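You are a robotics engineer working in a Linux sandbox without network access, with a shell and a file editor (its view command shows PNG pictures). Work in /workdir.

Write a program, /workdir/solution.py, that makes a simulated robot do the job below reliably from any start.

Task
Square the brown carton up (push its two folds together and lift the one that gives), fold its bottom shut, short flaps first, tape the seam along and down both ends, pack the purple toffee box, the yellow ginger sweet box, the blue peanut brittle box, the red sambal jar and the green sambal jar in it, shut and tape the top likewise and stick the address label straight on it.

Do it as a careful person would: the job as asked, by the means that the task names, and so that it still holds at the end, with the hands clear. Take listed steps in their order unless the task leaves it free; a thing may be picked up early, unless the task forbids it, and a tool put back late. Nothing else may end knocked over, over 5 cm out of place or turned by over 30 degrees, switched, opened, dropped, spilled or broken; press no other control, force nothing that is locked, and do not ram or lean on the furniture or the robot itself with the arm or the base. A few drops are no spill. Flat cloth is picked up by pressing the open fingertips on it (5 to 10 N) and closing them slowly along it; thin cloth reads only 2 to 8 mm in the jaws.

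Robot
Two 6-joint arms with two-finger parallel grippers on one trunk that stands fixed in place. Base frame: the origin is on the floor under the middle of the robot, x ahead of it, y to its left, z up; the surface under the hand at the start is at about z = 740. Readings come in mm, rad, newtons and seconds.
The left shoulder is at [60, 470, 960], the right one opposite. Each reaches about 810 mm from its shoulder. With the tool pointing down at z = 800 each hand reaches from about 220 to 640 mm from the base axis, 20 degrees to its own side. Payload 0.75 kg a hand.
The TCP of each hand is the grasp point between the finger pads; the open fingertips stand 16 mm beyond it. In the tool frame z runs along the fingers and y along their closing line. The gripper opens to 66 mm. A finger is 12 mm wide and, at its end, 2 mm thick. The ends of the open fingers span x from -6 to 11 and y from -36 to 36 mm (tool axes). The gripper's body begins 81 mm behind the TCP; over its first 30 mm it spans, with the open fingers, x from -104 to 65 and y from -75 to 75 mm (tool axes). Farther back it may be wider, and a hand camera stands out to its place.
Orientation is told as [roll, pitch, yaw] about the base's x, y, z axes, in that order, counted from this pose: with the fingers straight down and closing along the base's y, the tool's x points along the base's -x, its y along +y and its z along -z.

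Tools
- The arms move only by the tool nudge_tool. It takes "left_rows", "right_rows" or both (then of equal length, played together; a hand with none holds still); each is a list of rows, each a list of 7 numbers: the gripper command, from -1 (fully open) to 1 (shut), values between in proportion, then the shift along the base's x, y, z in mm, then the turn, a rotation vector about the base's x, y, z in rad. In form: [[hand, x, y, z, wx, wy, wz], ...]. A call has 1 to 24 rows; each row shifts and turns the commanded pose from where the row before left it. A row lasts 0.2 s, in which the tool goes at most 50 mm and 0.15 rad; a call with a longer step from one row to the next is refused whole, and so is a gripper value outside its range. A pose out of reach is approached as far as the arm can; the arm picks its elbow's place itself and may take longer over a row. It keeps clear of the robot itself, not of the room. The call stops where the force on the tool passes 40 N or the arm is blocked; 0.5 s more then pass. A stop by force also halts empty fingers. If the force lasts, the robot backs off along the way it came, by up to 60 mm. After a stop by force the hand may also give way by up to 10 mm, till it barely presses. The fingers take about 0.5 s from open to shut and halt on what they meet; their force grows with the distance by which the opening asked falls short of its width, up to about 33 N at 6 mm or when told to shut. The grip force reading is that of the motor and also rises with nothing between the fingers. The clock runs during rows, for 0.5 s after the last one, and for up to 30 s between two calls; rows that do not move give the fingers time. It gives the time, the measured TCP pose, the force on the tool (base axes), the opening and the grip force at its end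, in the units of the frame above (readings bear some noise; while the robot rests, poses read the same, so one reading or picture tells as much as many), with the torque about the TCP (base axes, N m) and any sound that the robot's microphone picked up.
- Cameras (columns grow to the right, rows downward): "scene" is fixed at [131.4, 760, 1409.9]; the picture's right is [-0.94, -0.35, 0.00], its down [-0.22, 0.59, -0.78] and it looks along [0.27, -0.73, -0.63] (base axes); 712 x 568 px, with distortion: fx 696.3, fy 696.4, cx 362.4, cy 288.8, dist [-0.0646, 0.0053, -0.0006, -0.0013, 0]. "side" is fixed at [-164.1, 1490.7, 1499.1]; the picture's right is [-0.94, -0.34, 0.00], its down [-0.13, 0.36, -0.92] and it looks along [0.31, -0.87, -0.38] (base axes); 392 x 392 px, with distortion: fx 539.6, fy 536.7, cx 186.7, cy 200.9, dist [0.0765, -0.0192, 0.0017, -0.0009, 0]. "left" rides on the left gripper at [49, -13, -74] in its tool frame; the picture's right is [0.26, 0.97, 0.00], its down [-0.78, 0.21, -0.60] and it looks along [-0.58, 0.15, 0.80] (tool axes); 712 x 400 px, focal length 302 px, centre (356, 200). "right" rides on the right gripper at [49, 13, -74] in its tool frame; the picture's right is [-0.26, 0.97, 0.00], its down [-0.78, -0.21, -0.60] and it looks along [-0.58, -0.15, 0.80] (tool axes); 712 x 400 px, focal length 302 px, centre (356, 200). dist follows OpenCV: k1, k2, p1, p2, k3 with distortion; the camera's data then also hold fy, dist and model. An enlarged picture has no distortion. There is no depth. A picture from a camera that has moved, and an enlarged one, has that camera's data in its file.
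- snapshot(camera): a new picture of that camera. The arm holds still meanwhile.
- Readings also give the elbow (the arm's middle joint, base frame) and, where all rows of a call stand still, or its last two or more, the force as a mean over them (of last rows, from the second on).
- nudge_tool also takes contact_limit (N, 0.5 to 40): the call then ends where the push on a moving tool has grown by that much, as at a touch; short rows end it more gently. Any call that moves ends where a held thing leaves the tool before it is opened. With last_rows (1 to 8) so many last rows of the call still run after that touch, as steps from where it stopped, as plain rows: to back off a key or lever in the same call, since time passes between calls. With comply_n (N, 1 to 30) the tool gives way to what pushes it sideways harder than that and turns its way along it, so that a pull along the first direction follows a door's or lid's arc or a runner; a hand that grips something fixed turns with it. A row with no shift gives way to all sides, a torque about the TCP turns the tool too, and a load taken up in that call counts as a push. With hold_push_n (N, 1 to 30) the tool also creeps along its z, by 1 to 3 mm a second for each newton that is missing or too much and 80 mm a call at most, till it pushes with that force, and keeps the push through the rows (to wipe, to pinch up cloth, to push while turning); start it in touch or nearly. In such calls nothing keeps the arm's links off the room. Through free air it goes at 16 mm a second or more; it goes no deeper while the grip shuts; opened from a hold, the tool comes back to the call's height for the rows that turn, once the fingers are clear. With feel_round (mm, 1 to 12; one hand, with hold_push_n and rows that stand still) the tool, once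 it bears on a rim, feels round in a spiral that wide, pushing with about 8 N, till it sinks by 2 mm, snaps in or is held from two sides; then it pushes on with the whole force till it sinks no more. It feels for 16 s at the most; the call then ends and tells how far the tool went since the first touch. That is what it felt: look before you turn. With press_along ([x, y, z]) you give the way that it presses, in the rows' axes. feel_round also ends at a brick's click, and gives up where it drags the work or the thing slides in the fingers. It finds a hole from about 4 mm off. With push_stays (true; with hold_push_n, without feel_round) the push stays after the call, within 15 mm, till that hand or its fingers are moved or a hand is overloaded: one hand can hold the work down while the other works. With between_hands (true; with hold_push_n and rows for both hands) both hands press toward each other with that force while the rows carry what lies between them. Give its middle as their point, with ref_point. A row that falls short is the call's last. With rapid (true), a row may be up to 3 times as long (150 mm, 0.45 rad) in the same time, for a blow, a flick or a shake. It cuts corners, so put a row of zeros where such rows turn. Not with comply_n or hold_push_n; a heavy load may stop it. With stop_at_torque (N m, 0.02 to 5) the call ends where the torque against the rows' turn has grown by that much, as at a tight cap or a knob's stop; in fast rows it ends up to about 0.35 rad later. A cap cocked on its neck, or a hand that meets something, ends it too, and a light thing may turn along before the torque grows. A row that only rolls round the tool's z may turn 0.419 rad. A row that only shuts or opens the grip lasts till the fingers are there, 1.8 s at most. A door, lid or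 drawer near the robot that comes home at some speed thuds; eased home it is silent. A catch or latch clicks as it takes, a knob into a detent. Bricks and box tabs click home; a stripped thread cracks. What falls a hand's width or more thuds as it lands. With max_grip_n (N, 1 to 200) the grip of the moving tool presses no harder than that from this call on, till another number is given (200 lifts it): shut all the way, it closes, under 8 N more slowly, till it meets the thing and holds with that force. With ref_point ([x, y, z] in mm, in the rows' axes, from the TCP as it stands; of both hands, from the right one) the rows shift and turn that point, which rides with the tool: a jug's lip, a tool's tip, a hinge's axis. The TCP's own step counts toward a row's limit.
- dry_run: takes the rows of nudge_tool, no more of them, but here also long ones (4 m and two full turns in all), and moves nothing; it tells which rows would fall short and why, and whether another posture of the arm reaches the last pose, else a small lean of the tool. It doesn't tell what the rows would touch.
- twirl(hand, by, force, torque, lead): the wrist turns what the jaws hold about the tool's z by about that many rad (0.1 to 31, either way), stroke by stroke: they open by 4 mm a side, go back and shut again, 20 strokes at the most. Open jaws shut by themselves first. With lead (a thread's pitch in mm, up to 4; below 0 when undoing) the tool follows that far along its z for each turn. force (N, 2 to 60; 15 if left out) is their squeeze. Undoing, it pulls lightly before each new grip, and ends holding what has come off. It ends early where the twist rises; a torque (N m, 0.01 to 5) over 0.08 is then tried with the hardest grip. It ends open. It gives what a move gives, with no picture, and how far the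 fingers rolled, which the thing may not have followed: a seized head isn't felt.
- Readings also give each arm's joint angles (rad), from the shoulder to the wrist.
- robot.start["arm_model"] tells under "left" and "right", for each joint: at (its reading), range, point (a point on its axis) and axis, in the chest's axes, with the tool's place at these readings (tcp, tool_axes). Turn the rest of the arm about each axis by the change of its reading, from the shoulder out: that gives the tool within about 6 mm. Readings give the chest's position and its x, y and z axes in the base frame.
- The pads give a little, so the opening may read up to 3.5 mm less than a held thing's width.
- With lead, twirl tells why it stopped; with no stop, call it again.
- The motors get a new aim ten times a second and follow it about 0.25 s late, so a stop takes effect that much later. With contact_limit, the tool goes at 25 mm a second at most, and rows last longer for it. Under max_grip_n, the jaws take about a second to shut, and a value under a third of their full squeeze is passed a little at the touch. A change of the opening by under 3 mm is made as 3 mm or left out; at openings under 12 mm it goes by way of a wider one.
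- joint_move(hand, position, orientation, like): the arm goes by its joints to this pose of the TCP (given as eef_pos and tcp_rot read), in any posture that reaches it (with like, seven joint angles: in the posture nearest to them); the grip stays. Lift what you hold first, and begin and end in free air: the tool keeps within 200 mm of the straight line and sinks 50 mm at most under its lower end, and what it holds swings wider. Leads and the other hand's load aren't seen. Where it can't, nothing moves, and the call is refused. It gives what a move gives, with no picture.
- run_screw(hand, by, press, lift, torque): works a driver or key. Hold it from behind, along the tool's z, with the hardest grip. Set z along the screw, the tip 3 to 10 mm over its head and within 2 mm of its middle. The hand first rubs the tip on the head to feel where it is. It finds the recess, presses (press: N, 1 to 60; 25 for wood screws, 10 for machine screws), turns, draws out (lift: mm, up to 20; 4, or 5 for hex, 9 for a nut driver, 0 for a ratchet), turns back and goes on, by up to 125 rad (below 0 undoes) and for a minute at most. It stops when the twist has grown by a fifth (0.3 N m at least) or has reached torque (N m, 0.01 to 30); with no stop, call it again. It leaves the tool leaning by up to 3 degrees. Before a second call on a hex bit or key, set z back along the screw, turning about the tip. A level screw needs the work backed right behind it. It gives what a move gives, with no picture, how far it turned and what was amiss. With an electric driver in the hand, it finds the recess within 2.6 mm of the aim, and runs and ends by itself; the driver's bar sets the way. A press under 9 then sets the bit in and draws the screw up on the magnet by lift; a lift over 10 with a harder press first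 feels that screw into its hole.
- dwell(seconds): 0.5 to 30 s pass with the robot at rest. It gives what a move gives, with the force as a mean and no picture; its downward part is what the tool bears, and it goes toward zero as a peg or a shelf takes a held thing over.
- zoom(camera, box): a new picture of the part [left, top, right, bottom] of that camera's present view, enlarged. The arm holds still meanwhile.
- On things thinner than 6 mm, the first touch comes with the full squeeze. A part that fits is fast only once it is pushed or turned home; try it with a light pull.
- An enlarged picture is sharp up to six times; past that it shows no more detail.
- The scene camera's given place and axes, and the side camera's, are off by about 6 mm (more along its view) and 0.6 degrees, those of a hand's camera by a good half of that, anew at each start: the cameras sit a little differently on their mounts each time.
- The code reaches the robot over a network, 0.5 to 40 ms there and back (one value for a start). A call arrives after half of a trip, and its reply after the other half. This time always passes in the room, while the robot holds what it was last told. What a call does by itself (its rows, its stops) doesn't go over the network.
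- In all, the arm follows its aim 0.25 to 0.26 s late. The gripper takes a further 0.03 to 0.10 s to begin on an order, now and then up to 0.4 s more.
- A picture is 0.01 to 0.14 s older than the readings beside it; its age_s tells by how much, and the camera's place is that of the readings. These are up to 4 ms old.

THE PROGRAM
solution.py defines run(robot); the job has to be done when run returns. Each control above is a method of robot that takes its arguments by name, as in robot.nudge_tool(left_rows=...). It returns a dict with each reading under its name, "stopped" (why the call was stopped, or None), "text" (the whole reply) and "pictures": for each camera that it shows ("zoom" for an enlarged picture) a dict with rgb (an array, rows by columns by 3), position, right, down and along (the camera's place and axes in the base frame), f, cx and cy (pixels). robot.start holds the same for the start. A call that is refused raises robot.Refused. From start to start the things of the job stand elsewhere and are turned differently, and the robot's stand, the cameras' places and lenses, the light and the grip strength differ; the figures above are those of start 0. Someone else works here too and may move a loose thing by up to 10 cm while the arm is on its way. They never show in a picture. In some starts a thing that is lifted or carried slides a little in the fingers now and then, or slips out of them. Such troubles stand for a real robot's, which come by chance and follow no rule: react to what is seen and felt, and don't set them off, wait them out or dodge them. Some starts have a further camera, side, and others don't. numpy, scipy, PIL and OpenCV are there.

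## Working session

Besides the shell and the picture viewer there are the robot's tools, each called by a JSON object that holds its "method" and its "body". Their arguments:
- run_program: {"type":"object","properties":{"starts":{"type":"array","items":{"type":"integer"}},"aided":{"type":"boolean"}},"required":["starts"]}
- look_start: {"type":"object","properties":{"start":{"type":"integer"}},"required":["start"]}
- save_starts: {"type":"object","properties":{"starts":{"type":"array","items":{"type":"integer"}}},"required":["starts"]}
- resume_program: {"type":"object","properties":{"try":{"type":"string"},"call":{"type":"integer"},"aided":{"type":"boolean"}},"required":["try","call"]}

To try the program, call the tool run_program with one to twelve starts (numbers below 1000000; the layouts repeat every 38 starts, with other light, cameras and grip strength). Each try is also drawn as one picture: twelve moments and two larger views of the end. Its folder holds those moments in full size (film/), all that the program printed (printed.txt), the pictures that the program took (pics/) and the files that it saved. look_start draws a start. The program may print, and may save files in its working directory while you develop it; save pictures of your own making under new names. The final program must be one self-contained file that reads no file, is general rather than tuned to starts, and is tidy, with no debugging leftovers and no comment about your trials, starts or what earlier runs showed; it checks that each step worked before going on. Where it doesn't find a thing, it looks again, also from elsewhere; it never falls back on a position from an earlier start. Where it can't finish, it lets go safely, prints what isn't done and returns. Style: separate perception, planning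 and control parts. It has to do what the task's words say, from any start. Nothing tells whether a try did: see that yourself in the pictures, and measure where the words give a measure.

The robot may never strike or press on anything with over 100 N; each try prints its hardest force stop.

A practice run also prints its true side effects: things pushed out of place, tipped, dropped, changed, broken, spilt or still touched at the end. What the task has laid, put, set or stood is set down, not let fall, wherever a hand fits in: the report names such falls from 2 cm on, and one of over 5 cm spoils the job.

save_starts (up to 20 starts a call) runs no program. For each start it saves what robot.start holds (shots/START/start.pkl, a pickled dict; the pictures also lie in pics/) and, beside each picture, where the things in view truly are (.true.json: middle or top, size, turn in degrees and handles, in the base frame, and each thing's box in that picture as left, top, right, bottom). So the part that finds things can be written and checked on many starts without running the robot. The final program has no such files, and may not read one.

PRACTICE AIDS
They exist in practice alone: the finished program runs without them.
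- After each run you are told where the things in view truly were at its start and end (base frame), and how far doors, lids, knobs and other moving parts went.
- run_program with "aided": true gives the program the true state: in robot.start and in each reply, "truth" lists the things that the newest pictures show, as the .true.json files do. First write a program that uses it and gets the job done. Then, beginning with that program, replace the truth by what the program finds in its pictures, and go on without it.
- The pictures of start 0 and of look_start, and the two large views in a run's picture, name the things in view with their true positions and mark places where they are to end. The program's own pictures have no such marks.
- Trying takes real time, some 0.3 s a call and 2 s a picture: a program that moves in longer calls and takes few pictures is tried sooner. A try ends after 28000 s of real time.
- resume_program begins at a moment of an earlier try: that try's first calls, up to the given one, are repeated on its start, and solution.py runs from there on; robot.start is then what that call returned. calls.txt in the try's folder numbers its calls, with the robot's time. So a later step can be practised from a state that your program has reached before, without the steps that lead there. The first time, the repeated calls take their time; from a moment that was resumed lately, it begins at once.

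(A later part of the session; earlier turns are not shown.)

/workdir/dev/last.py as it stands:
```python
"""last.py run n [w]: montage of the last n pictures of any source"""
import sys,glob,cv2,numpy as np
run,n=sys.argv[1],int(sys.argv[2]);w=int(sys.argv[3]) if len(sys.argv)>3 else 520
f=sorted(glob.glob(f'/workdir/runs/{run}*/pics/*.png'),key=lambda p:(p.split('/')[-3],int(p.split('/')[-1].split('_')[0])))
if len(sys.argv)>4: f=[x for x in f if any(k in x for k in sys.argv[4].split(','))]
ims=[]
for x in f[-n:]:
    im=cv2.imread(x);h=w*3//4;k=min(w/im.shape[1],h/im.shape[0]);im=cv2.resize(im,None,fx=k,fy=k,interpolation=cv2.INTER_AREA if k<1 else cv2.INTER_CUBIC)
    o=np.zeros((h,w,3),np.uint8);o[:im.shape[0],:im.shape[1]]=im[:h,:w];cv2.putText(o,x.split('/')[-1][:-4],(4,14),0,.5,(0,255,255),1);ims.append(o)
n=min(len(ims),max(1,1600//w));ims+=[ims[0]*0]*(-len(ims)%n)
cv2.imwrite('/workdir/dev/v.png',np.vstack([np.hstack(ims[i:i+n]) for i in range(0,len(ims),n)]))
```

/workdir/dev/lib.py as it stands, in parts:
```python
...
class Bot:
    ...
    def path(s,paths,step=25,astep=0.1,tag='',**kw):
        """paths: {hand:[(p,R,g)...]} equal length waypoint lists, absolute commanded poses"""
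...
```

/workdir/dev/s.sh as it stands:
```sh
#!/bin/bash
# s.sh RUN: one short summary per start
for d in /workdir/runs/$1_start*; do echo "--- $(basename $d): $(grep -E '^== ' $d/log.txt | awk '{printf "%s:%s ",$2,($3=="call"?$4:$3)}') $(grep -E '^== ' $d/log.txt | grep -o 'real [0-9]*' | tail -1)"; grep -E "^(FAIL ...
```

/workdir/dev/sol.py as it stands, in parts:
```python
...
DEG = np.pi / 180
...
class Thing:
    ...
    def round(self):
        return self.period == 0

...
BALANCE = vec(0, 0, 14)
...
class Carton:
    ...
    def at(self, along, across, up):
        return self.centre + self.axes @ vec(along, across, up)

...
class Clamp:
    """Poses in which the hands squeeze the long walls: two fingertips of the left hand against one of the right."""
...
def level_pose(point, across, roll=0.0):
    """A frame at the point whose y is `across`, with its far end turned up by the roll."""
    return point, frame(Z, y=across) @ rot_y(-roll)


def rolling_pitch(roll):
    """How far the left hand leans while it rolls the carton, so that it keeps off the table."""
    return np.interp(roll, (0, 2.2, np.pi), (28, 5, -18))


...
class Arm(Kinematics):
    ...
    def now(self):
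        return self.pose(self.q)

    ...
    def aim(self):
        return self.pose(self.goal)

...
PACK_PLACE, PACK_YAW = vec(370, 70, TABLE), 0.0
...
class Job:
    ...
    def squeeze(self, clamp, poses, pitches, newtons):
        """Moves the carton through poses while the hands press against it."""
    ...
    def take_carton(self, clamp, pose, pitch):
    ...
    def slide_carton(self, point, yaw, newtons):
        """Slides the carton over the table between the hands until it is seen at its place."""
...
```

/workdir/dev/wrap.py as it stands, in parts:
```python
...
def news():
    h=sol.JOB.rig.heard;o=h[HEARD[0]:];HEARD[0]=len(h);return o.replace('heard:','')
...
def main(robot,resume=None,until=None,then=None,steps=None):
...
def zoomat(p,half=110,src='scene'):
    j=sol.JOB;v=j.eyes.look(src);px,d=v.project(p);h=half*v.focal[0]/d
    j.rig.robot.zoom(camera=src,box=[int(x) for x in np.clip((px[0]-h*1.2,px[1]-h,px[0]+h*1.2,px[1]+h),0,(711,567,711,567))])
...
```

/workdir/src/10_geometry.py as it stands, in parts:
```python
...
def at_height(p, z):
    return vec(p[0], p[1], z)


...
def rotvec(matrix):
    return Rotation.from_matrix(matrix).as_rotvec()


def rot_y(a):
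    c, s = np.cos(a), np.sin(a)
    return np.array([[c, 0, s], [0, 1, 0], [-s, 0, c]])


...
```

{"method": "run_program", "body": {"starts": [47,74,45,49,73,51], "aided": true}}

```text
start 47: the program ran to its end; ended at 649 s after 498 calls; force stops 5, the hardest at 48 N; side effects: paket back bottom is still touched; paket red sambal is still touched; picture: runs/111_start47/film.png
truly, at the start (base frame, mm): purple toffee box middle [532.0, 26.0, 756.0], turned 106.0 degrees; brown carton inside top [228.0, -98.0, 828.0], turned -71.0 degrees; yellow ginger sweet box middle [412.0, 319.0, 755.0], turned 168.0 degrees; blue peanut brittle box middle [379.0, 209.0, 757.0], turned -57.0 degrees; red sambal jar middle [245.0, 184.0, 770.0], turned -107.0 degrees; green sambal jar middle [218.0, 349.0, 770.0], turned -147.0 degrees; address label middle [611.0, -388.0, 815.0], turned -126.0 degrees; brown carton back top flap middle [414.0, -213.0, 752.0], turned to 0.0 degrees (shut 90.0, open 0.0); brown carton back wall middle [325.0, -244.0, 752.0], turned to 178.0 degrees (shut 90.0, open 0.0); brown carton right top flap middle [422.0, -248.0, 745.0], turned to -0.0 degrees (shut 90.0, open 0.0); brown carton front top flap middle [358.0, -53.0, 742.0], turned to 0.0 degrees (shut 90.0, open 0.0); brown carton back bottom flap middle [236.0, -275.0, 752.0], turned to 0.0 degrees (shut 90.0, open 0.0); brown carton left top flap middle [343.0, -21.0, 749.0], turned to 0.0 degrees (shut 90.0, open 0.0); brown carton right bottom flap middle [251.0, -307.0, 745.0], turned to -0.0 degrees (shut 90.0, open 0.0); brown carton left wall middle [258.0, -50.0, 749.0], turned to 2.0 degrees (shut 90.0, open 0.0); red tape gun middle [355.0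, -433.0, 769.0], turned 23.0 degrees
truly, at the end (base frame, mm): brown carton middle [371.0, -36.0, 875.0], turned 0.0 degrees; purple toffee box middle [544.0, 457.0, 756.0], turned 179.0 degrees; brown carton inside top [371.0, 51.0, 921.0], turned 0.0 degrees; yellow ginger sweet box middle [410.0, 400.0, 755.0], turned -180.0 degrees; blue peanut brittle box middle [515.0, 340.0, 757.0], turned -91.0 degrees; red sambal jar middle [302.0, 81.0, 963.0], turned -26.0 degrees; green sambal jar middle [218.0, 349.0, 770.0], turned -147.0 degrees; address label middle [611.0, -388.0, 815.0], turned -126.0 degrees; brown carton left bottom flap middle [296.0, 49.0, 922.0], turned to 90.5 degrees (shut 90.0, open 0.0); brown carton back bottom flap middle [378.0, 94.0, 927.0], turned to 90.3 degrees (shut 90.0, open 0.0); brown carton left wall middle [253.0, 52.0, 876.0], turned to 87.8 degrees (shut 90.0, open 0.0); brown carton front bottom flap middle [371.0, 7.0, 926.0], turned to 90.1 degrees (shut 90.0, open 0.0); brown carton back wall middle [378.0, 138.0, 876.0], turned to 92.2 degrees (shut 90.0, open 0.0); brown carton right bottom flap middle [453.0, 52.0, 923.0], turned to 90.1 degrees (shut 90.0, open 0.0); brown carton left top flap middle [253.0, 52.0, 786.0], turned to -0.0 degrees (shut 90.0, open 0.0); brown carton back top flap middle [378.0, 139.0, 783.0], turned to -1.1 degrees (shut 90.0, open 0.0)
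truly, parts that move: brown carton back top flap turns from 90 (shut) to 0 (open) degrees: 0 at the start, -7.2 to 10.7 on the way, -1.1 at the end; brown carton back wall turns from 90 (shut) to 0 (open) degrees: 178 at the start, 45 to 178 on the way, 92.2 at the end; brown carton right top flap turns from 90 (shut) to 0 (open) degrees: -0 at the start, -0 to -0 on the way, 0 at the end; brown carton front top flap turns from 90 (shut) to 0 (open) degrees: 0 at the start, 0 to 3.3 on the way, 1 at the end; brown carton back bottom flap turns from 90 (shut) to 0 (open) degrees: 0 at the start, -2.5 to 90.3 on the way, 90.3 at the end; brown carton left top flap turns from 90 (shut) to 0 (open) degrees: 0 at the start, 0 to 0 on the way, -0 at the end; brown carton right bottom flap turns from 90 (shut) to 0 (open) degrees: -0 at the start, -0 to 144.1 on the way, 90.1 at the end; brown carton left wall turns from 90 (shut) to 0 (open) degrees: 2 at the start, 2 to 135 on the way, 87.8 at the end

start 74: the program ran to its end; ended at 349 s after 284 calls; force stops 1, the hardest at 42 N; side effects: paket back bottom is still touched; paket front bottom is still touched; picture: runs/111_start74/film.png
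truly, at the start (base frame, mm): brown carton middle [413.0, -6.0, 742.0], turned -103.0 degrees; purple toffee box middle [412.0, 224.0, 756.0], turned 92.0 degrees; brown carton inside top [369.0, 4.0, 828.0], turned -103.0 degrees; yellow ginger sweet box middle [521.0, 357.0, 755.0], turned -32.0 degrees; blue peanut brittle box middle [604.0, 27.0, 757.0], turned -124.0 degrees; red sambal jar middle [366.0, 361.0, 770.0], turned -142.0 degrees; green sambal jar middle [269.0, 328.0, 770.0], turned 25.0 degrees; address label middle [618.0, -253.0, 815.0], turned -85.0 degrees; red tape gun middle [439.0, -422.0, 769.0], turned 4.0 degrees; brown carton left bottom flap middle [333.0, 48.0, 749.0], turned to 0.0 degrees (shut 90.0, open 0.0); brown carton left wall middle [420.0, 28.0, 749.0], turned to 2.0 degrees (shut 90.0, open 0.0); brown carton left top flap middle [508.0, 8.0, 749.0], turned to 0.0 degrees (shut 90.0, open 0.0); brown carton front bottom flap middle [321.0, 15.0, 742.0], turned to 0.0 degrees (shut 90.0, open 0.0)
truly, at the end (base frame, mm): brown carton middle [320.0, -131.0, 876.0], turned -36.0 degrees; purple toffee box middle [454.0, 487.0, 756.0], turned -1.0 degrees; brown carton inside top [370.0, -60.0, 921.0], turned -36.0 degrees; yellow ginger sweet box middle [521.0, 357.0, 755.0], turned -32.0 degrees; blue peanut brittle box middle [317.0, 502.0, 757.0], turned 180.0 degrees; red sambal jar middle [366.0, 397.0, 770.0], turned -142.0 degrees; green sambal jar middle [269.0, 328.0, 770.0], turned 25.0 degrees; address label middle [618.0, -253.0, 815.0], turned -85.0 degrees; brown carton front bottom flap middle [345.0, -96.0, 927.0], turned to 89.8 degrees (shut 90.0, open 0.0); brown carton left bottom flap middle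 [308.0, -18.0, 921.0], turned to 92.6 degrees (shut 90.0, open 0.0); brown carton back bottom flap middle [402.0, -28.0, 937.0], turned to 76.8 degrees (shut 90.0, open 0.0); brown carton left wall middle [274.0, 9.0, 876.0], turned to 87.7 degrees (shut 90.0, open 0.0); brown carton right bottom flap middle [438.0, -107.0, 923.0], turned to 89.7 degrees (shut 90.0, open 0.0); brown carton back wall middle [426.0, 6.0, 876.0], turned to 92.3 degrees (shut 90.0, open 0.0); brown carton right wall middle [472.0, -133.0, 876.0], turned to 87.7 degrees (shut 90.0, open 0.0); brown carton front top flap middle [318.0, -133.0, 783.0], turned to -3.1 degrees (shut 90.0, open 0.0)
truly, parts that move: brown carton left bottom flap turns from 90 (shut) to 0 (open) degrees: 0 at the start, 0 to 152.7 on the way, 92.6 at the end; brown carton left wall turns from 90 (shut) to 0 (open) degrees: 2 at the start, 2 to 135 on the way, 87.7 at the end; brown carton left top flap turns from 90 (shut) to 0 (open) degrees: 0 at the start, 0 to 0.3 on the way, 0.2 at the end; brown carton front bottom flap turns from 90 (shut) to 0 (open) degrees: 0 at the start, -0.9 to 90.3 on the way, 89.8 at the end; brown carton front top flap turns from 90 (shut) to 0 (open) degrees: 0 at the start, -3.3 to 0.9 on the way, -3.1 at the end; brown carton back wall turns from 90 (shut) to 0 (open) degrees: 178 at the start, 45 to 178 on the way, 92.3 at the end; brown carton right top flap turns from 90 (shut) to 0 (open) degrees: -0 at the start, -0 to -0 on the way, 0 at the end; brown carton right wall turns from 90 (shut) to 0 (open) degrees: 2 at the start, 2 to 135 on the way, 87.7 at the end

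start 45: the program ran to its end; ended at 578 s after 446 calls; force stops 5, the hardest at 48 N; side effects: paket back bottom is still touched; paket red sambal is still touched; picture: runs/111_start45/film.png
truly, at the start (base frame, mm): brown carton middle [372.0, -102.0, 742.0], turned -96.0 degrees; purple toffee box middle [584.0, 219.0, 756.0], turned -150.0 degrees; brown carton inside top [327.0, -98.0, 828.0], turned -96.0 degrees; yellow ginger sweet box middle [484.0, 56.0, 755.0], turned 103.0 degrees; blue peanut brittle box middle [361.0, 319.0, 757.0], turned 117.0 degrees; red sambal jar middle [389.0, 163.0, 770.0], turned 9.0 degrees; green sambal jar middle [299.0, 138.0, 770.0], turned 164.0 degrees; address label middle [726.0, -375.0, 815.0], turned -120.0 degrees; brown carton back wall middle [354.0, -271.0, 752.0], turned to 178.0 degrees (shut 90.0, open 0.0); brown carton back top flap middle [447.0, -281.0, 752.0], turned to 0.0 degrees (shut 90.0, open 0.0); brown carton right wall middle [350.0, -307.0, 745.0], turned to 2.0 degrees (shut 90.0, open 0.0); brown carton front top flap middle [465.0, -112.0, 742.0], turned to 0.0 degrees (shut 90.0, open 0.0); brown carton right top flap middle [440.0, -316.0, 745.0], turned to -0.0 degrees (shut 90.0, open 0.0); brown carton left wall middle [375.0, -68.0, 749.0], turned to 2.0 degrees (shut 90.0, open 0.0); brown carton left top flap middle [465.0, -77.0, 749.0], turned to 0.0 degrees (shut 90.0, open 0.0); brown carton back bottom flap middle [261.0, -262.0, 752.0], turned to 0.0 degrees (shut 90.0, open 0.0)
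truly, at the end (base frame, mm): brown carton middle [364.0, -42.0, 874.0], turned 0.0 degrees; purple toffee box middle [518.0, 353.0, 756.0], turned -90.0 degrees; brown carton inside top [364.0, 44.0, 920.0], turned 0.0 degrees; yellow ginger sweet box middle [594.0, 472.0, 755.0], turned 180.0 degrees; blue peanut brittle box middle [371.0, 398.0, 757.0], turned 0.0 degrees; red sambal jar middle [293.0, 76.0, 961.0], turned -135.0 degrees; green sambal jar middle [279.0, 323.0, 770.0], turned -174.0 degrees; address label middle [726.0, -375.0, 815.0], turned -120.0 degrees; brown carton left bottom flap middle [288.0, 43.0, 921.0], turned to 90.5 degrees (shut 90.0, open 0.0); brown carton back bottom flap middle [370.0, 88.0, 926.0], turned to 90.3 degrees (shut 90.0, open 0.0); brown carton left wall middle [245.0, 45.0, 875.0], turned to 87.8 degrees (shut 90.0, open 0.0); brown carton front bottom flap middle [364.0, 1.0, 925.0], turned to 90.2 degrees (shut 90.0, open 0.0); brown carton back wall middle [370.0, 132.0, 876.0], turned to 92.2 degrees (shut 90.0, open 0.0); brown carton right bottom flap middle [446.0, 46.0, 922.0], turned to 90.1 degrees (shut 90.0, open 0.0); brown carton left top flap middle [245.0, 46.0, 785.0], turned to 0.0 degrees (shut 90.0, open 0.0); brown carton back top flap middle [370.0, 136.0, 783.0], turned to -4.3 degrees (shut 90.0, open 0.0)
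truly, parts that move: brown carton back wall turns from 90 (shut) to 0 (open) degrees: 178 at the start, 45 to 178 on the way, 92.2 at the end; brown carton back top flap turns from 90 (shut) to 0 (open) degrees: 0 at the start, -13.5 to 11.2 on the way, -4.3 at the end; brown carton right wall turns from 90 (shut) to 0 (open) degrees: 2 at the start, 2 to 135 on the way, 87.8 at the end; brown carton front top flap turns from 90 (shut) to 0 (open) degrees: 0 at the start, 0 to 1.9 on the way, 1.9 at the end; brown carton right top flap turns from 90 (shut) to 0 (open) degrees: -0 at the start, -0 to -0 on the way, 0 at the end; brown carton left wall turns from 90 (shut) to 0 (open) degrees: 2 at the start, 2 to 135 on the way, 87.8 at the end; brown carton left top flap turns from 90 (shut) to 0 (open) degrees: 0 at the start, 0 to 0 on the way, 0 at the end; brown carton back bottom flap turns from 90 (shut) to 0 (open) degrees: 0 at the start, -2.3 to 90.4 on the way, 90.3 at the end

start 49: the program ran to its end; ended at 569 s after 428 calls; force stops 2, the hardest at 46 N; side effects: paket back bottom is still touched; paket red sambal is still touched; picture: runs/111_start49/film.png
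truly, at the start (base frame, mm): brown carton middle [439.0, -112.0, 742.0], turned -110.0 degrees; purple toffee box middle [433.0, 137.0, 756.0], turned -166.0 degrees; brown carton inside top [397.0, -97.0, 828.0], turned -110.0 degrees; yellow ginger sweet box middle [469.0, 228.0, 755.0], turned 12.0 degrees; blue peanut brittle box middle [418.0, 384.0, 757.0], turned -144.0 degrees; red sambal jar middle [593.0, 96.0, 770.0], turned 87.0 degrees; green sambal jar middle [339.0, 273.0, 770.0], turned -178.0 degrees; address label middle [660.0, -364.0, 815.0], turned -123.0 degrees; brown carton front bottom flap middle [351.0, -80.0, 742.0], turned to 0.0 degrees (shut 90.0, open 0.0); brown carton left bottom flap middle [367.0, -48.0, 749.0], turned to 0.0 degrees (shut 90.0, open 0.0); brown carton back bottom flap middle [292.0, -239.0, 752.0], turned to 0.0 degrees (shut 90.0, open 0.0); brown carton left wall middle [451.0, -80.0, 749.0], turned to 2.0 degrees (shut 90.0, open 0.0); brown carton right bottom flap middle [283.0, -273.0, 745.0], turned to -0.0 degrees (shut 90.0, open 0.0); brown carton back wall middle [379.0, -272.0, 752.0], turned to 178.0 degrees (shut 90.0, open 0.0); brown carton right wall middle [367.0, -305.0, 745.0], turned to 2.0 degrees (shut 90.0, open 0.0); brown carton left top flap middle [535.0, -111.0, 749.0], turned to 0.0 degrees (shut 90.0, open 0.0)
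truly, at the end (base frame, mm): brown carton middle [375.0, -14.0, 876.0], turned 0.0 degrees; purple toffee box middle [542.0, 481.0, 756.0], turned 1.0 degrees; brown carton inside top [375.0, 73.0, 921.0], turned 0.0 degrees; yellow ginger sweet box middle [527.0, 347.0, 755.0], turned 91.0 degrees; blue peanut brittle box middle [424.0, 404.0, 757.0], turned -179.0 degrees; red sambal jar middle [303.0, 105.0, 963.0], turned -171.0 degrees; green sambal jar middle [303.0, 404.0, 770.0], turned 161.0 degrees; address label middle [660.0, -364.0, 815.0], turned -123.0 degrees; brown carton left bottom flap middle [299.0, 71.0, 923.0], turned to 90.2 degrees (shut 90.0, open 0.0); brown carton back bottom flap middle [380.0, 117.0, 927.0], turned to 90.3 degrees (shut 90.0, open 0.0); brown carton left wall middle [256.0, 73.0, 876.0], turned to 87.9 degrees (shut 90.0, open 0.0); brown carton front bottom flap middle [375.0, 29.0, 927.0], turned to 90.2 degrees (shut 90.0, open 0.0); brown carton back wall middle [380.0, 160.0, 876.0], turned to 92.1 degrees (shut 90.0, open 0.0); brown carton right bottom flap middle [456.0, 75.0, 923.0], turned to 90.0 degrees (shut 90.0, open 0.0); brown carton left top flap middle [256.0, 73.0, 787.0], turned to -0.0 degrees (shut 90.0, open 0.0); brown carton back top flap middle [380.0, 160.0, 783.0], turned to 0.3 degrees (shut 90.0, open 0.0)
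truly, parts that move: brown carton front bottom flap turns from 90 (shut) to 0 (open) degrees: 0 at the start, -2.3 to 90.3 on the way, 90.2 at the end; brown carton left bottom flap turns from 90 (shut) to 0 (open) degrees: 0 at the start, 0 to 149.1 on the way, 90.2 at the end; brown carton back bottom flap turns from 90 (shut) to 0 (open) degrees: 0 at the start, -3 to 90.3 on the way, 90.3 at the end; brown carton left wall turns from 90 (shut) to 0 (open) degrees: 2 at the start, 2 to 135 on the way, 87.9 at the end; brown carton right bottom flap turns from 90 (shut) to 0 (open) degrees: -0 at the start, -0 to 150 on the way, 90 at the end; brown carton back wall turns from 90 (shut) to 0 (open) degrees: 178 at the start, 45 to 178 on the way, 92.1 at the end; brown carton right wall turns from 90 (shut) to 0 (open) degrees: 2 at the start, 2 to 135 on the way, 87.9 at the end; brown carton left top flap turns from 90 (shut) to 0 (open) degrees: 0 at the start, 0 to 0 on the way, -0 at the end

start 73: the program ran to its end; ended at 102 s after 73 calls; force stops 1, the hardest at 59 N; side effects: paket red sambal is still touched; paket brittle is still touched; picture: runs/111_start73/film.png
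truly, at the start (base frame, mm): brown carton middle [376.0, 137.0, 742.0], turned -72.0 degrees; purple toffee box middle [494.0, 465.0, 756.0], turned 24.0 degrees; brown carton inside top [333.0, 123.0, 828.0], turned -72.0 degrees; yellow ginger sweet box middle [463.0, 353.0, 755.0], turned -132.0 degrees; blue peanut brittle box middle [612.0, 131.0, 757.0], turned 93.0 degrees; red sambal jar middle [340.0, 405.0, 770.0], turned -91.0 degrees; green sambal jar middle [613.0, 355.0, 770.0], turned 176.0 degrees; address label middle [673.0, -199.0, 815.0], turned -107.0 degrees; brown carton back bottom flap middle [339.0, -54.0, 752.0], turned to 0.0 degrees (shut 90.0, open 0.0); brown carton back wall middle [428.0, -24.0, 752.0], turned to 178.0 degrees (shut 90.0, open 0.0); brown carton right bottom flap middle [354.0, -86.0, 745.0], turned to -0.0 degrees (shut 90.0, open 0.0); brown carton back top flap middle [518.0, 5.0, 752.0], turned to 0.0 degrees (shut 90.0, open 0.0); brown carton front bottom flap middle [287.0, 108.0, 742.0], turned to 0.0 degrees (shut 90.0, open 0.0); brown carton left bottom flap middle [279.0, 143.0, 749.0], turned to 0.0 degrees (shut 90.0, open 0.0); red tape gun middle [431.0, -238.0, 769.0], turned 23.0 degrees; brown carton left wall middle [365.0, 170.0, 749.0], turned to 2.0 degrees (shut 90.0, open 0.0)
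truly, at the end (base frame, mm): brown carton middle [376.0, 137.0, 742.0], turned -72.0 degrees; purple toffee box middle [494.0, 465.0, 756.0], turned 24.0 degrees; brown carton inside top [333.0, 123.0, 828.0], turned -72.0 degrees; yellow ginger sweet box middle [463.0, 353.0, 755.0], turned -132.0 degrees; blue peanut brittle box middle [372.0, 424.0, 819.0], turned -93.0 degrees; red sambal jar middle [339.0, 417.0, 773.0], turned -78.0 degrees; green sambal jar middle [613.0, 355.0, 770.0], turned 176.0 degrees; address label middle [673.0, -199.0, 815.0], turned -107.0 degrees; brown carton left top flap middle [450.0, 198.0, 749.0], turned to 0.0 degrees (shut 90.0, open 0.0); brown carton left wall middle [365.0, 170.0, 749.0], turned to 2.0 degrees (shut 90.0, open 0.0); brown carton front top flap middle [465.0, 166.0, 742.0], turned to 0.0 degrees (shut 90.0, open 0.0); brown carton left bottom flap middle [279.0, 143.0, 749.0], turned to 0.0 degrees (shut 90.0, open 0.0); brown carton front bottom flap middle [287.0, 108.0, 742.0], turned to 0.0 degrees (shut 90.0, open 0.0); red tape gun middle [431.0, -238.0, 769.0], turned 23.0 degrees; brown carton back top flap middle [518.0, 5.0, 752.0], turned to 0.0 degrees (shut 90.0, open 0.0)
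truly, parts that move: brown carton back bottom flap turns from 90 (shut) to 0 (open) degrees: 0 at the start, 0 to 0 on the way, 0 at the end; brown carton back wall turns from 90 (shut) to 0 (open) degrees: 178 at the start, 178 to 178 on the way, 178 at the end; brown carton right bottom flap turns from 90 (shut) to 0 (open) degrees: -0 at the start, -0 to -0 on the way, -0 at the end; brown carton back top flap turns from 90 (shut) to 0 (open) degrees: 0 at the start, 0 to 0 on the way, 0 at the end; brown carton front bottom flap turns from 90 (shut) to 0 (open) degrees: 0 at the start, 0 to 0 on the way, 0 at the end; brown carton left bottom flap turns from 90 (shut) to 0 (open) degrees: 0 at the start, 0 to 0 on the way, 0 at the end; brown carton left wall turns from 90 (shut) to 0 (open) degrees: 2 at the start, 2 to 2 on the way, 2 at the end; brown carton left top flap turns from 90 (shut) to 0 (open) degrees: 0 at the start, 0 to 0 on the way, 0 at the end

start 51: the program ran to its end; ended at 835 s after 617 calls; force stops 0; side effects: paket back top is still touched; paket front top is still touched; paket gun is still touched; picture: runs/111_start51/film.png
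truly, at the start (base frame, mm): brown carton middle [359.0, -17.0, 742.0], turned -79.0 degrees; purple toffee box middle [266.0, 333.0, 756.0], turned 169.0 degrees; brown carton inside top [316.0, -26.0, 828.0], turned -79.0 degrees; yellow ginger sweet box middle [445.0, 317.0, 755.0], turned 28.0 degrees; blue peanut brittle box middle [545.0, -91.0, 757.0], turned -72.0 degrees; red sambal jar middle [485.0, 196.0, 770.0], turned 5.0 degrees; green sambal jar middle [251.0, 209.0, 770.0], turned -152.0 degrees; address label middle [588.0, -410.0, 815.0], turned -89.0 degrees; brown carton left top flap middle [441.0, 34.0, 749.0], turned to 0.0 degrees (shut 90.0, open 0.0); brown carton left wall middle [353.0, 17.0, 749.0], turned to 2.0 degrees (shut 90.0, open 0.0); brown carton back wall middle [392.0, -184.0, 752.0], turned to 178.0 degrees (shut 90.0, open 0.0); brown carton back bottom flap middle [299.0, -202.0, 752.0], turned to 0.0 degrees (shut 90.0, open 0.0); brown carton front bottom flap middle [267.0, -35.0, 742.0], turned to 0.0 degrees (shut 90.0, open 0.0); brown carton left bottom flap middle [264.0, 0.0, 749.0], turned to 0.0 degrees (shut 90.0, open 0.0); brown carton right bottom flap middle [310.0, -236.0, 745.0], turned to -0.0 degrees (shut 90.0, open 0.0); brown carton back top flap middle [484.0, -166.0, 752.0], turned to 0.0 degrees (shut 90.0, open 0.0)
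truly, at the end (base frame, mm): brown carton middle [376.0, -144.0, 792.0], turned 150.0 degrees; purple toffee box middle [437.0, -34.0, 763.0], turned -26.0 degrees; brown carton inside top [419.0, -69.0, 748.0], turned 150.0 degrees; yellow ginger sweet box middle [425.0, -20.0, 794.0], turned -27.0 degrees; blue peanut brittle box middle [394.0, -106.0, 765.0], turned -27.0 degrees; red sambal jar middle [365.0, 22.0, 777.0], turned 179.0 degrees; green sambal jar middle [317.0, -73.0, 777.0], turned -42.0 degrees; address label middle [588.0, -410.0, 815.0], turned -89.0 degrees; brown carton right top flap middle [349.0, -26.0, 839.0], turned to 90.0 degrees (shut 90.0, open 0.0); red tape gun middle [405.0, -565.0, 841.0], turned -11.0 degrees; brown carton back top flap middle [435.0, -27.0, 843.0], turned to 90.3 degrees (shut 90.0, open 0.0); brown carton front top flap middle [397.0, -106.0, 843.0], turned to 90.3 degrees (shut 90.0, open 0.0); brown carton right wall middle [310.0, -6.0, 792.0], turned to 87.7 degrees (shut 90.0, open 0.0); brown carton back wall middle [457.0, 10.0, 792.0], turned to 92.3 degrees (shut 90.0, open 0.0); brown carton back bottom flap middle [435.0, -27.0, 742.0], turned to 90.0 degrees (shut 90.0, open 0.0); brown carton left top flap middle [484.0, -107.0, 839.0], turned to 90.2 degrees (shut 90.0, open 0.0)
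truly, parts that move: brown carton left top flap turns from 90 (shut) to 0 (open) degrees: 0 at the start, 0 to 148.9 on the way, 90.2 at the end; brown carton left wall turns from 90 (shut) to 0 (open) degrees: 2 at the start, 2 to 135 on the way, 87.7 at the end; brown carton back wall turns from 90 (shut) to 0 (open) degrees: 178 at the start, 45 to 178 on the way, 92.3 at the end; brown carton back bottom flap turns from 90 (shut) to 0 (open) degrees: 0 at the start, -2.8 to 90.3 on the way, 90 at the end; brown carton front bottom flap turns from 90 (shut) to 0 (open) degrees: 0 at the start, -2.2 to 90.3 on the way, 90 at the end; brown carton left bottom flap turns from 90 (shut) to 0 (open) degrees: 0 at the start, 0 to 150.1 on the way, 89.7 at the end; brown carton right bottom flap turns from 90 (shut) to 0 (open) degrees: -0 at the start, -0 to 144.1 on the way, 89.9 at the end; brown carton back top flap turns from 90 (shut) to 0 (open) degrees: 0 at the start, -1.4 to 90.3 on the way, 90.3 at the end
```

```bash
cd /workdir; bash dev/s.sh 111 220 5; sed -n '/^== tape /,/^== turn_over/p' runs/111_start49/log.txt | cut -c1-150
```

```text
--- 111_start45: survey:59 clear_room:124 square_up:193 stand_up:206 shut_bottom:264 tape:358 turn_over:410 fail:445  real 880
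  [429] stopped in row 1 (left hand): the force on the tool passed its limit at 45 N 
  [434] stopped in row 1 (left hand): the force on the tool passed its limit at 44 N 
  [439] stopped in row 1 (left hand): the force on the tool passed its limit at 48 N 
  [444] stopped in row 1 (left hand): the force on the tool passed its limit at 44 N 
FAIL Trouble('the hand could not get into the carton') @ pack:2404 > pack_one:2428
--- 111_start47: survey:59 clear_room:104 square_up:173 stand_up:186 shut_bottom:242 tape:349 turn_over:465 fail:497  real 998
  [481] stopped in row 1 (left hand): the force on the tool passed its limit at 48 N 
  [486] stopped in row 1 (left hand): the force on the tool passed its limit at 44 N 
  [491] stopped in row 2 (left hand): the force on the tool passed its limit at 48 N 
  [496] stopped in row 2 (left hand): the force on the tool passed its limit at 43 N 
FAIL Trouble('the hand could not get into the carton') @ pack:2404 > pack_one:2428
--- 111_start49: survey:59 clear_room:123 square_up:192 stand_up:206 shut_bottom:263 tape:357 turn_over:410 fail:427  real 871
  [423] stopped in row 1 (left hand): the force on the tool passed its limit at 46 N 
  [426] stopped in row 1 (left hand): the force on the tool passed its limit at 40 N 
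FAIL Touch('an arm could not go on: stopped in row 1 (left hand): the force on the tool passed its limit at 40 N 
--- 111_start51: survey:59 clear_room:122 square_up:196 stand_up:209 shut_bottom:267 tape:366 turn_over:414 pack:518 bring_back:541 shut_top:605 fail:616  real 1278
  seen yellow ginger sweet box (array([356.7, 352.1, 740. ]), array([85., 50., 30.]), 8) [361.0, 353.0, 755.0] 8.0 0 True
FAIL Trouble('no way for the hand to get there') @ tape_top:2527 > tape:2520 > use_gun:2251 > lay_tape:2282 > bring_gun:2264 > best_way:1030
--- 111_start73: survey:59 fail:72  real 105
  [71] stopped in row 4 (left hand): the force on the tool passed its limit at 59 N 
FAIL Touch('an arm could not go on: stopped in row 4 (left hand): the force on the tool passed its limit at 59 N 
--- 111_start74: survey:59 clear_room:143 square_up:215 stand_up:229 fail:283  real 409
  seen blue peanut brittle box (array([594.5,  47.4, 740. ]), array([95., 45., 35.]), 70) [590.0, 43.0, 757.0] -111.0 0 True
  seen blue peanut brittle box (array([594.1,  47.1, 740. ]), array([95., 45., 35.]), 70) [590.0, 43.0, 757.0] -111.0 0 True
  seen blue peanut brittle box (array([556.3,  78.2, 752. ]), array([95., 45., 35.]), 86) [554.0, 75.0, 757.0] -94.0 0 True
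  [281] stopped in row 3 (left hand): the force on the tool passed its limit at 42 N 
FAIL Touch('an arm could not go on: stopped in row 3 (left hand): the force on the tool passed its limit at 42 N 
== tape call 357 sim 466 real 751 T[345, -143, 876] -38/90 w88,88 B 91 92 90 90 T -0 0 0~ -0~
  err [-2  3  0] rot [0 0 0] L [ -8  88 -12] [-76  89 -12] R [-43 -93 -16] F [6 8 0] [-6 -7  2]
  err [-3  0  3] rot [0 1 0] L [ -9  89 -12] [-77  90 -13] R [-43 -92 -16] F [5 8 0] [ -6 -11  -1]
  err [ 1 -1  4] rot [0 2 0] L [-11  88 -14] [-79  89 -17] R [-44 -92 -18] F [ 2  9 -1] [ -2 -13  -1]
   M[370  67 876] yaw-2 cor90 up[90 90 90 90] lo[0 0 0 0] sh0.98 | T[369, -17, 876] 0/90 w88~,88 B 90 92 90 90 T 0~ 0~ 1~ -0
  err [ 0  2 14] rot [0 0 1] L [ 35  86 -15] [-33  87 -14] R [  0 -93 -14] F [-1 10  0] [ -2 -10   1]
  err [-1  0 13] rot [ 2 -2  1] L [ 37  87 -16] [-31  87 -13] R [  0 -92 -13] F [-1 17 -2] [  0 -17  -4]
  err [-5  2 16] rot [ 2 32  1] L [32 87  0] [-26  87 -35] R [ -1 -92 -12] F [ 0 14  2] [ -2 -17  -2]
  err [-18  -1   3] rot [ 7 32  2] L [33 84 -1] [-25  84 -37] R [  4 -92  -8] F [-5 16  0] [  0 -18   0]
  err [-14   4  -9] rot [ 4 32  0] L [31 85 -2] [-27  85 -37] R [  7 -92 -10] F [ 0 14 -5] [ -3 -15   1]
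  err [ -2   6 -15] rot [ 0 32 -1] L [31 86 -1] [-27  85 -37] R [ 12 -92 -14] F [ 3 14 -2] [ -2 -15   0]
   hangs -31.49 0.97 [2.  0.  3.9]
  err [ 0  3 21] rot [ 2 31  1] L [31 86 -2] [-28  86 -37] R [ -3 -92 -16] F [-1 16 -1] [ -1 -16  -1]
  err [ 2  2 20] rot [ 2 30  1] L [30 86 -3] [-29  87 -37] R [ -2 -92 -17] F [ 1 14  0] [  1 -14   0]
  err [ 3  3 23] rot [ 2 31  1] L [27 86 -9] [-31  87 -43] R [ -3 -92 -17] F [-2 20  2] [  0 -19   5]
   M[376  71 794] yaw-2 cor90 up[0 0 0 0] lo[90 90 90 90] sh0.98 | T[375, -14, 876] 0/90 w88~,88 B 90 90 90 90 T 0~ 0~ 1~ -0
== turn_over call 410 sim 545 real 871 T[375, -14, 876] 0/90 w88~,88 B 90 90 90 90 T 0~ 0~ 1~ -0
```

```bash
cd /workdir; sed -n '/^== tape /,/^== turn_over/p' runs/109_start49/log.txt | cut -c1-130 | sed -n 5,16p; for s in 45 47 51; do echo $s; sed -n '/^== tape /,/^== turn_over/p' runs/111_start$s/log.txt | cut -c1-130 | sed -n '5,${/M\[/!p}' | head -12; done; grep -n "nudge" runs/111_start49/calls.txt | sed -n '/^37[0-9]/,/^39[0-9]/p' | cut -c1-100 | head -20
```

```text
  err [0 3 0] rot [0 0 1] L [ 35  87 -14] [-33  87 -13] R [ -2 -92 -15] F [-2  9  0] [ -1 -10   0]
  err [-3  2 -1] rot [ 3 -2  1] L [ 39  86 -16] [-29  87 -14] R [ -1 -93 -15] F [ 0 14 -1] [ -1 -15  -4]
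  err [2 3 3] rot [ 3 28  1] L [38 87  1] [-23  87 -31] R [ -2 -92 -15] F [ 2 12  0] [  1 -11  -4]
  err [0 3 1] rot [ 3 31  2] L [39 85  3] [-19  86 -33] R [  0 -93 -12] F [ 0 15  0] [  4 -13  -2]
  err [-2  5 11] rot [ 3 33  2] L [38 85  1] [-19  85 -37] R [  3 -92 -10] F [-5 18 10] [  1 -18   7]
  err [-4  3 -1] rot [ 4 34  1] L [37 85  2] [-19  84 -36] R [  6 -92  -8] F [-2 15 -1] [  0 -15  -1]
  err [-3  4 -1] rot [ 2 34  0] L [37 85  1] [-20  85 -36] R [  9 -92 -10] F [-1 14  0] [  0 -13   2]
  err [-9  4 20] rot [ 2 35  0] L [19 87  9] [-36  86 -31] R [ -6 -92  -1] F [-2 18 10] [ -1 -16   4]
  err [-11   4  13] rot [0 7 0] L [22 86  1] [-45  86  -9] R [ -8 -93  -4] F [-2 16  4] [ -1 -16   2]
  err [-11   4  12] rot [0 5 0] L [23 86 -1] [-45  86  -7] R [ -9 -93  -5] F [-3 10  2] [ 0 -9  2]
   M[352  73 794] yaw0 cor90 up[0 0 0 0] lo[90 90 90 90] sh0.99 | T[359, -13, 792] 180/90 w88,88~ B 90~ 90~ 90~ 90 T 1 -0 1 0
== turn_over call 402 sim 527 real 846 T[359, -13, 792] 180/90 w88,88~ B 90~ 90~ 90~ 90 T 1 -0 1 0
45
  err [-4 -4 14] rot [0 0 0] L [ 38  94 -13] [-30  94 -13] R [  2 -83 -14] F [ 0 10  1] [ -3 -12  -1]
  err [-6 -4 14] rot [2 0 0] L [ 41  94 -12] [-27  94 -12] R [  3 -83 -15] F [ 1 16 -1] [ -1 -16  -4]
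  err [-8 -4 16] rot [ 1 33  0] L [31 93  3] [-25  93 -35] R [  2 -83 -14] F [-1 15  0] [ -3 -17  -1]
  err [-19  -9   5] rot [ 5 34  2] L [31 90  3] [-26  91 -35] R [  2 -83 -13] F [-4 14  1] [  0 -16  -1]
  err [-15  -3  -5] rot [ 3 35  1] L [30 90  3] [-27  90 -34] R [  3 -83 -11] F [ 2 12 -4] [ -2 -15   1]
  err [ -5  -2 -10] rot [ 0 34  0] L [31 92  2] [-25  92 -36] R [  5 -84 -12] F [ 4 12 -2] [ -2 -14   0]
   hangs -33.5 0.96 [-0.2  0.   7. ]
  err [-6 -5 19] rot [ 2 33  1] L [37 93  4] [-19  92 -33] R [  5 -84 -15] F [ 1 12 -2] [ -2 -14   0]
  err [-7 -6 18] rot [ 2 33  1] L [39 93  5] [-18  93 -33] R [  6 -84 -15] F [ 1 13  2] [  0 -13  -1]
  err [-6 -4 25] rot [ 0 34  1] L [38 93  5] [-18  93 -33] R [  6 -84 -16] F [-4 19  8] [ -1 -18   5]
== turn_over call 410 sim 539 real 880 T[366, -21, 876] 1/90 w88~,88 B 90 90 90 90 T 0~ 0~ 2~ -0
47
  err [ 2 -3 14] rot [0 0 0] L [ 31  92 -15] [-37  92 -15] R [ -1 -88 -15] F [-2 10  0] [ -2 -10  -1]
  err [ 0 -4 12] rot [3 0 0] L [ 35  92 -14] [-33  92 -14] R [ -2 -87 -16] F [ 0 16 -1] [ -1 -16  -3]
  err [-4  0 15] rot [ 1 35  0] L [30 92  3] [-26  91 -36] R [ -2 -88 -15] F [ 1 14  1] [ -3 -17  -1]
  err [-13  -4   3] rot [ 4 35  1] L [31 90  6] [-25  90 -32] R [  0 -87  -9] F [-3 16  2] [  0 -17  -2]
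  err [-10  -1  -8] rot [ 3 35  1] L [33 89  6] [-23  90 -32] R [  4 -87  -8] F [ 0 14 -3] [ -2 -15   0]
  err [  1   0 -13] rot [ 0 34  0] L [35 91  5] [-22  91 -33] R [  9 -87 -10] F [ 4 14 -1] [ -2 -15  -1]
   hangs -33.84 0.98 [4.3 0.  4.3]
  err [-2 -1 17] rot [ 2 34  1] L [34 92  4] [-22  92 -34] R [  0 -87 -16] F [ 0 14 -1] [ -2 -13  -1]
  err [-2 -2 17] rot [ 1 34  1] L [34 92  4] [-23  92 -34] R [  0 -87 -15] F [ 2 14  1] [  0 -12   0]
  err [ 0  0 22] rot [ 0 34  0] L [28 91 -4] [-29  91 -41] R [  0 -88 -15] F [-2 19  2] [  0 -17   4]
  err [ 3 -1 14] rot [0 0 0] L [ 30  92 -17] [-38  92 -16] R [ -1 -89 -14] F [-1 10  0] [-1 -9  1]
  err [ 0 -3 13] rot [ 2 -1  0] L [ 33  93 -13] [-35  92 -12] R [  0 -87 -14] F [ 0 14 -1] [ -1 -14  -3]
51
  err [-1  0 14] rot [0 0 1] L [ 35  90 -15] [-33  91 -14] R [  1 -89 -15] F [ 0 10  0] [ -2 -11   0]
  err [-7 -1 10] rot [  3 -20   0] L [ 36  90 -24] [-28  90   0] R [  1 -89 -13] F [ 0 15 -2] [  0 -15  -3]
  err [-14   0   2] rot [  2 -16   0] L [ 37  89 -23] [-29  89  -5] R [  4 -88  -9] F [ 0 15  2] [ -1 -17  -1]
  err [-12  -3 -13] rot [  5 -16  -1] L [ 38  88 -22] [-28  88  -3] R [ 10 -88  -8] F [-3 15  1] [  1 -18   2]
  err [  1   3 -17] rot [  2 -15   0] L [ 39  87 -22] [-26  88  -4] R [ 14 -89 -10] F [ 2 13 -4] [ -3 -15   1]
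  err [ 14   4 -11] rot [  0 -16   0] L [ 41  89 -26] [-25  89  -7] R [ 15 -90 -16] F [ 2 15 -1] [ -1 -16  -1]
   hangs 10.0 0.97 [7.  0.  6.9]
  err [  9   3 -16] rot [ 1 -2  0] L [ 45  89 -16] [-23  88 -14] R [ 15 -89 -14] F [-2 18  1] [ -2 -18   0]
  err [ 11   3 -13] rot [ 0 -3  1] L [ 46  89 -16] [-22  89 -13] R [ 14 -90 -14] F [-2 16  3] [  1 -14   1]
  err [13  3 -6] rot [  0 -10   1] L [ 46  88 -21] [-22  87  -9] R [ 15 -91 -11] F [-5 21 12] [ -2 -18   4]
== turn_over call 414 sim 549 real 889 T[382, -14, 792] 179/90 w88,88~ B 90~ 90~ 90~ 90 T 0 0 1~ 0
370:370 487.1 s nudge_tool
371:371 492.4 s nudge_tool
372:372 495.2 s nudge_tool
373:373 498.5 s nudge_tool
377:377 504.0 s nudge_tool
378:378 505.1 s nudge_tool
379:379 508.4 s nudge_tool
380:380 509.1 s nudge_tool
381:381 510.2 s nudge_tool
382:382 511.2 s nudge_tool
384:384 512.7 s nudge_tool
386:386 515.2 s nudge_tool
388:388 517.6 s nudge_tool
390:390 520.0 s nudge_tool
```

```bash
cd /workdir; cat > solution.py <<'E'
import sys,os;sys.path.insert(0,'/workdir/dev')
from wrap import *
def exp(j):
    j.slide_carton(PACK_PLACE, PACK_YAW, 11)
    carton = j.place.carton
    carton.axes, carton.corner = carton.axes @ rot_y(np.pi), np.pi - carton.corner
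    carton.upper, carton.lower = carton.lower, carton.upper
    clamp=Clamp(0,0);grip, across, high = carton.at(*BALANCE), carton.axes[:, 1], PACK_PLACE + Z * 192
    def move(points, rolls):
        j.squeeze(clamp, [level_pose(p, across, r) for p, r in zip(points, rolls)], rolling_pitch(rolls), 17)
        l=j.left;print('     q',(l.q/DEG).round(),'rot miss',(rotvec(l.aim[1]@l.now[1].T)/DEG).round(),'tq',l.torque.round(),l.width,news())
    j.take_carton(clamp, level_pose(grip, across, 0), rolling_pitch(0))
    move([at_height(grip, high[2])], [0])
    for r in range(9,55,9):
        move([high],[r*DEG])
        if r in (9,27,45): zoomat(high,230)
def run(robot):
    main(robot,resume='111_start49:tape',steps=[],then=exp)
E
```

```text
(no output)
```

{"method": "resume_program", "body": {"try": "111_start49", "call": 357, "aided": true}}

```text
start 49: the program ran to its end; ended at 519 s after 46 calls; force stops 0; side effects: paket is still touched; paket back is still touched; picture: runs/112_start49/film.png
truly, at the start (base frame, mm): brown carton middle [439.0, -112.0, 742.0], turned -110.0 degrees; purple toffee box middle [433.0, 137.0, 756.0], turned -166.0 degrees; brown carton inside top [397.0, -97.0, 828.0], turned -110.0 degrees; yellow ginger sweet box middle [469.0, 228.0, 755.0], turned 12.0 degrees; blue peanut brittle box middle [418.0, 384.0, 757.0], turned -144.0 degrees; red sambal jar middle [593.0, 96.0, 770.0], turned 87.0 degrees; green sambal jar middle [339.0, 273.0, 770.0], turned -178.0 degrees; address label middle [660.0, -364.0, 815.0], turned -123.0 degrees; brown carton front bottom flap middle [351.0, -80.0, 742.0], turned to 0.0 degrees (shut 90.0, open 0.0); brown carton left bottom flap middle [367.0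, -48.0, 749.0], turned to 0.0 degrees (shut 90.0, open 0.0); brown carton back bottom flap middle [292.0, -239.0, 752.0], turned to 0.0 degrees (shut 90.0, open 0.0); brown carton left wall middle [451.0, -80.0, 749.0], turned to 2.0 degrees (shut 90.0, open 0.0); brown carton right bottom flap middle [283.0, -273.0, 745.0], turned to -0.0 degrees (shut 90.0, open 0.0); brown carton back wall middle [379.0, -272.0, 752.0], turned to 178.0 degrees (shut 90.0, open 0.0); brown carton right wall middle [367.0, -305.0, 745.0], turned to 2.0 degrees (shut 90.0, open 0.0); brown carton left top flap middle [535.0, -111.0, 749.0], turned to 0.0 degrees (shut 90.0, open 0.0)
truly, at the end (base frame, mm): brown carton middle [363.0, -16.0, 927.0], turned -26.0 degrees; purple toffee box middle [542.0, 481.0, 756.0], turned 1.0 degrees; brown carton inside top [316.0, 70.0, 931.0], turned -26.0 degrees; yellow ginger sweet box middle [527.0, 347.0, 755.0], turned 91.0 degrees; blue peanut brittle box middle [424.0, 404.0, 757.0], turned -179.0 degrees; red sambal jar middle [406.0, 482.0, 770.0], turned 108.0 degrees; green sambal jar middle [303.0, 404.0, 770.0], turned 161.0 degrees; address label middle [660.0, -364.0, 815.0], turned -123.0 degrees; brown carton back wall middle [359.0, 158.0, 937.0], turned to 92.0 degrees (shut 90.0, open 0.0); brown carton front top flap middle [457.0, -13.0, 923.0], turned to 0.8 degrees (shut 90.0, open 0.0); brown carton back bottom flap middle [310.0, 114.0, 938.0], turned to 90.3 degrees (shut 90.0, open 0.0); brown carton back top flap middle [453.0, 160.0, 933.0], turned to -0.2 degrees (shut 90.0, open 0.0); brown carton front bottom flap middle [312.0, 27.0, 930.0], turned to 90.2 degrees (shut 90.0, open 0.0); brown carton right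 bottom flap middle [318.0, 70.0, 1013.0], turned to 90.6 degrees (shut 90.0, open 0.0); brown carton left bottom flap middle [311.0, 70.0, 855.0], turned to 90.2 degrees (shut 90.0, open 0.0); brown carton right wall middle [367.0, 68.0, 1054.0], turned to 88.0 degrees (shut 90.0, open 0.0)
truly, parts that move: brown carton front bottom flap turns from 90 (shut) to 0 (open) degrees: 0 at the start, -2.3 to 90.3 on the way, 90.2 at the end; brown carton left bottom flap turns from 90 (shut) to 0 (open) degrees: 0 at the start, 0 to 149.1 on the way, 90.2 at the end; brown carton back bottom flap turns from 90 (shut) to 0 (open) degrees: 0 at the start, -3 to 90.3 on the way, 90.3 at the end; brown carton left wall turns from 90 (shut) to 0 (open) degrees: 2 at the start, 2 to 135 on the way, 88 at the end; brown carton right bottom flap turns from 90 (shut) to 0 (open) degrees: -0 at the start, -0 to 150 on the way, 90.6 at the end; brown carton back wall turns from 90 (shut) to 0 (open) degrees: 178 at the start, 45 to 178 on the way, 92 at the end; brown carton right wall turns from 90 (shut) to 0 (open) degrees: 2 at the start, 2 to 135 on the way, 88 at the end; brown carton left top flap turns from 90 (shut) to 0 (open) degrees: 0 at the start, 0 to 0 on the way, 0 at the end
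```

```bash
cd /workdir; tail -18 runs/112_start49/log.txt | cut -c1-140; python3 dev/last.py 112_start49 3 500 zoom
```

```text
  err [ 0 -1  4] rot [0 1 0] L [-13  89 -14] [-81  89 -15] R [-47 -92 -17] F [2 7 0] [ -2 -12   0]
   M[370  67 876] yaw-1 cor90 up[90 90 90 90] lo[0 0 0 0] sh0.98 | T[368, -16, 876] 0/90 w88~,88 B 90 92 90 90 T 0~ 0~ 1~ -0
  err [-1  1 14] rot [0 0 1] L [ 37  87 -14] [-31  88 -13] R [  1 -92 -12] F [-2 12  0] [ -3 -13   1]
  err [-5  1 10] rot [  1 -19   1] L [ 37  86 -25] [-27  87  -2] R [  1 -93 -10] F [ 0 15 -1] [  0 -16  -2]
     q [ 21.  13. 122.  79.  58.  56.] rot miss [ 0. -0. -0.] tq [-30. -60. 120.] 65.8  rip rip rip rip rip rip rip, rip rip rip, rip rip ri
  err [-5  0 12] rot [  1 -16   0] L [ 35  86 -21] [-31  87  -2] R [  1 -92 -10] F [ 2 14 -1] [ -3 -17  -2]
     q [ 21.  12. 125.  85.  56.  43.] rot miss [ 1. -0.  0.] tq [-60.  30. 100.] 65.8 
  err [-7  1  9] rot [  1 -19   0] L [ 34  87 -21] [-31  87   2] R [  3 -92  -9] F [ 3 13  0] [ -2 -16  -1]
     q [ 22.  11. 128.  92.  55.  28.] rot miss [ 1. -0.  0.] tq [-110.   40.  120.] 65.8 
  err [-9  1  2] rot [  2 -41   0] L [ 31  87 -34] [-20  87  10] R [  6 -92  -7] F [ 2 13  2] [ -3 -16  -2]
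     q [ 22.  11. 131.  99.  56.  14.] rot miss [1. 0. 0.] tq [-20.  20. 120.] 65.8 
  err [-9  1  0] rot [  1 -34   0] L [ 32  86 -28] [-24  87  10] R [  7 -92  -6] F [ 1 15  1] [ -2 -17  -2]
     q [ 22.  12. 133. 106.  58.  -1.] rot miss [ 1. -0.  0.] tq [-130.   10.  160.] 65.8 
  err [-9  2 -1] rot [  2 -34   0] L [ 31  86 -29] [-25  86   9] R [  8 -93  -6] F [ 0 12  1] [ -2 -14  -1]
     q [ 22.  14. 134. 111.  62. -14.] rot miss [ 1. -0.  0.] tq [-80. -20.  70.] 65.8 
  err [-9  1 -3] rot [  3 -34   0] L [ 31  86 -29] [-25  87  10] R [  9 -92  -6] F [ 0 15  2] [ -2 -17  -3]
     q [ 22.  16. 136. 114.  65. -26.] rot miss [ 0. -1.  1.] tq [-230.   20.  150.] 65.8 
== then 403
```

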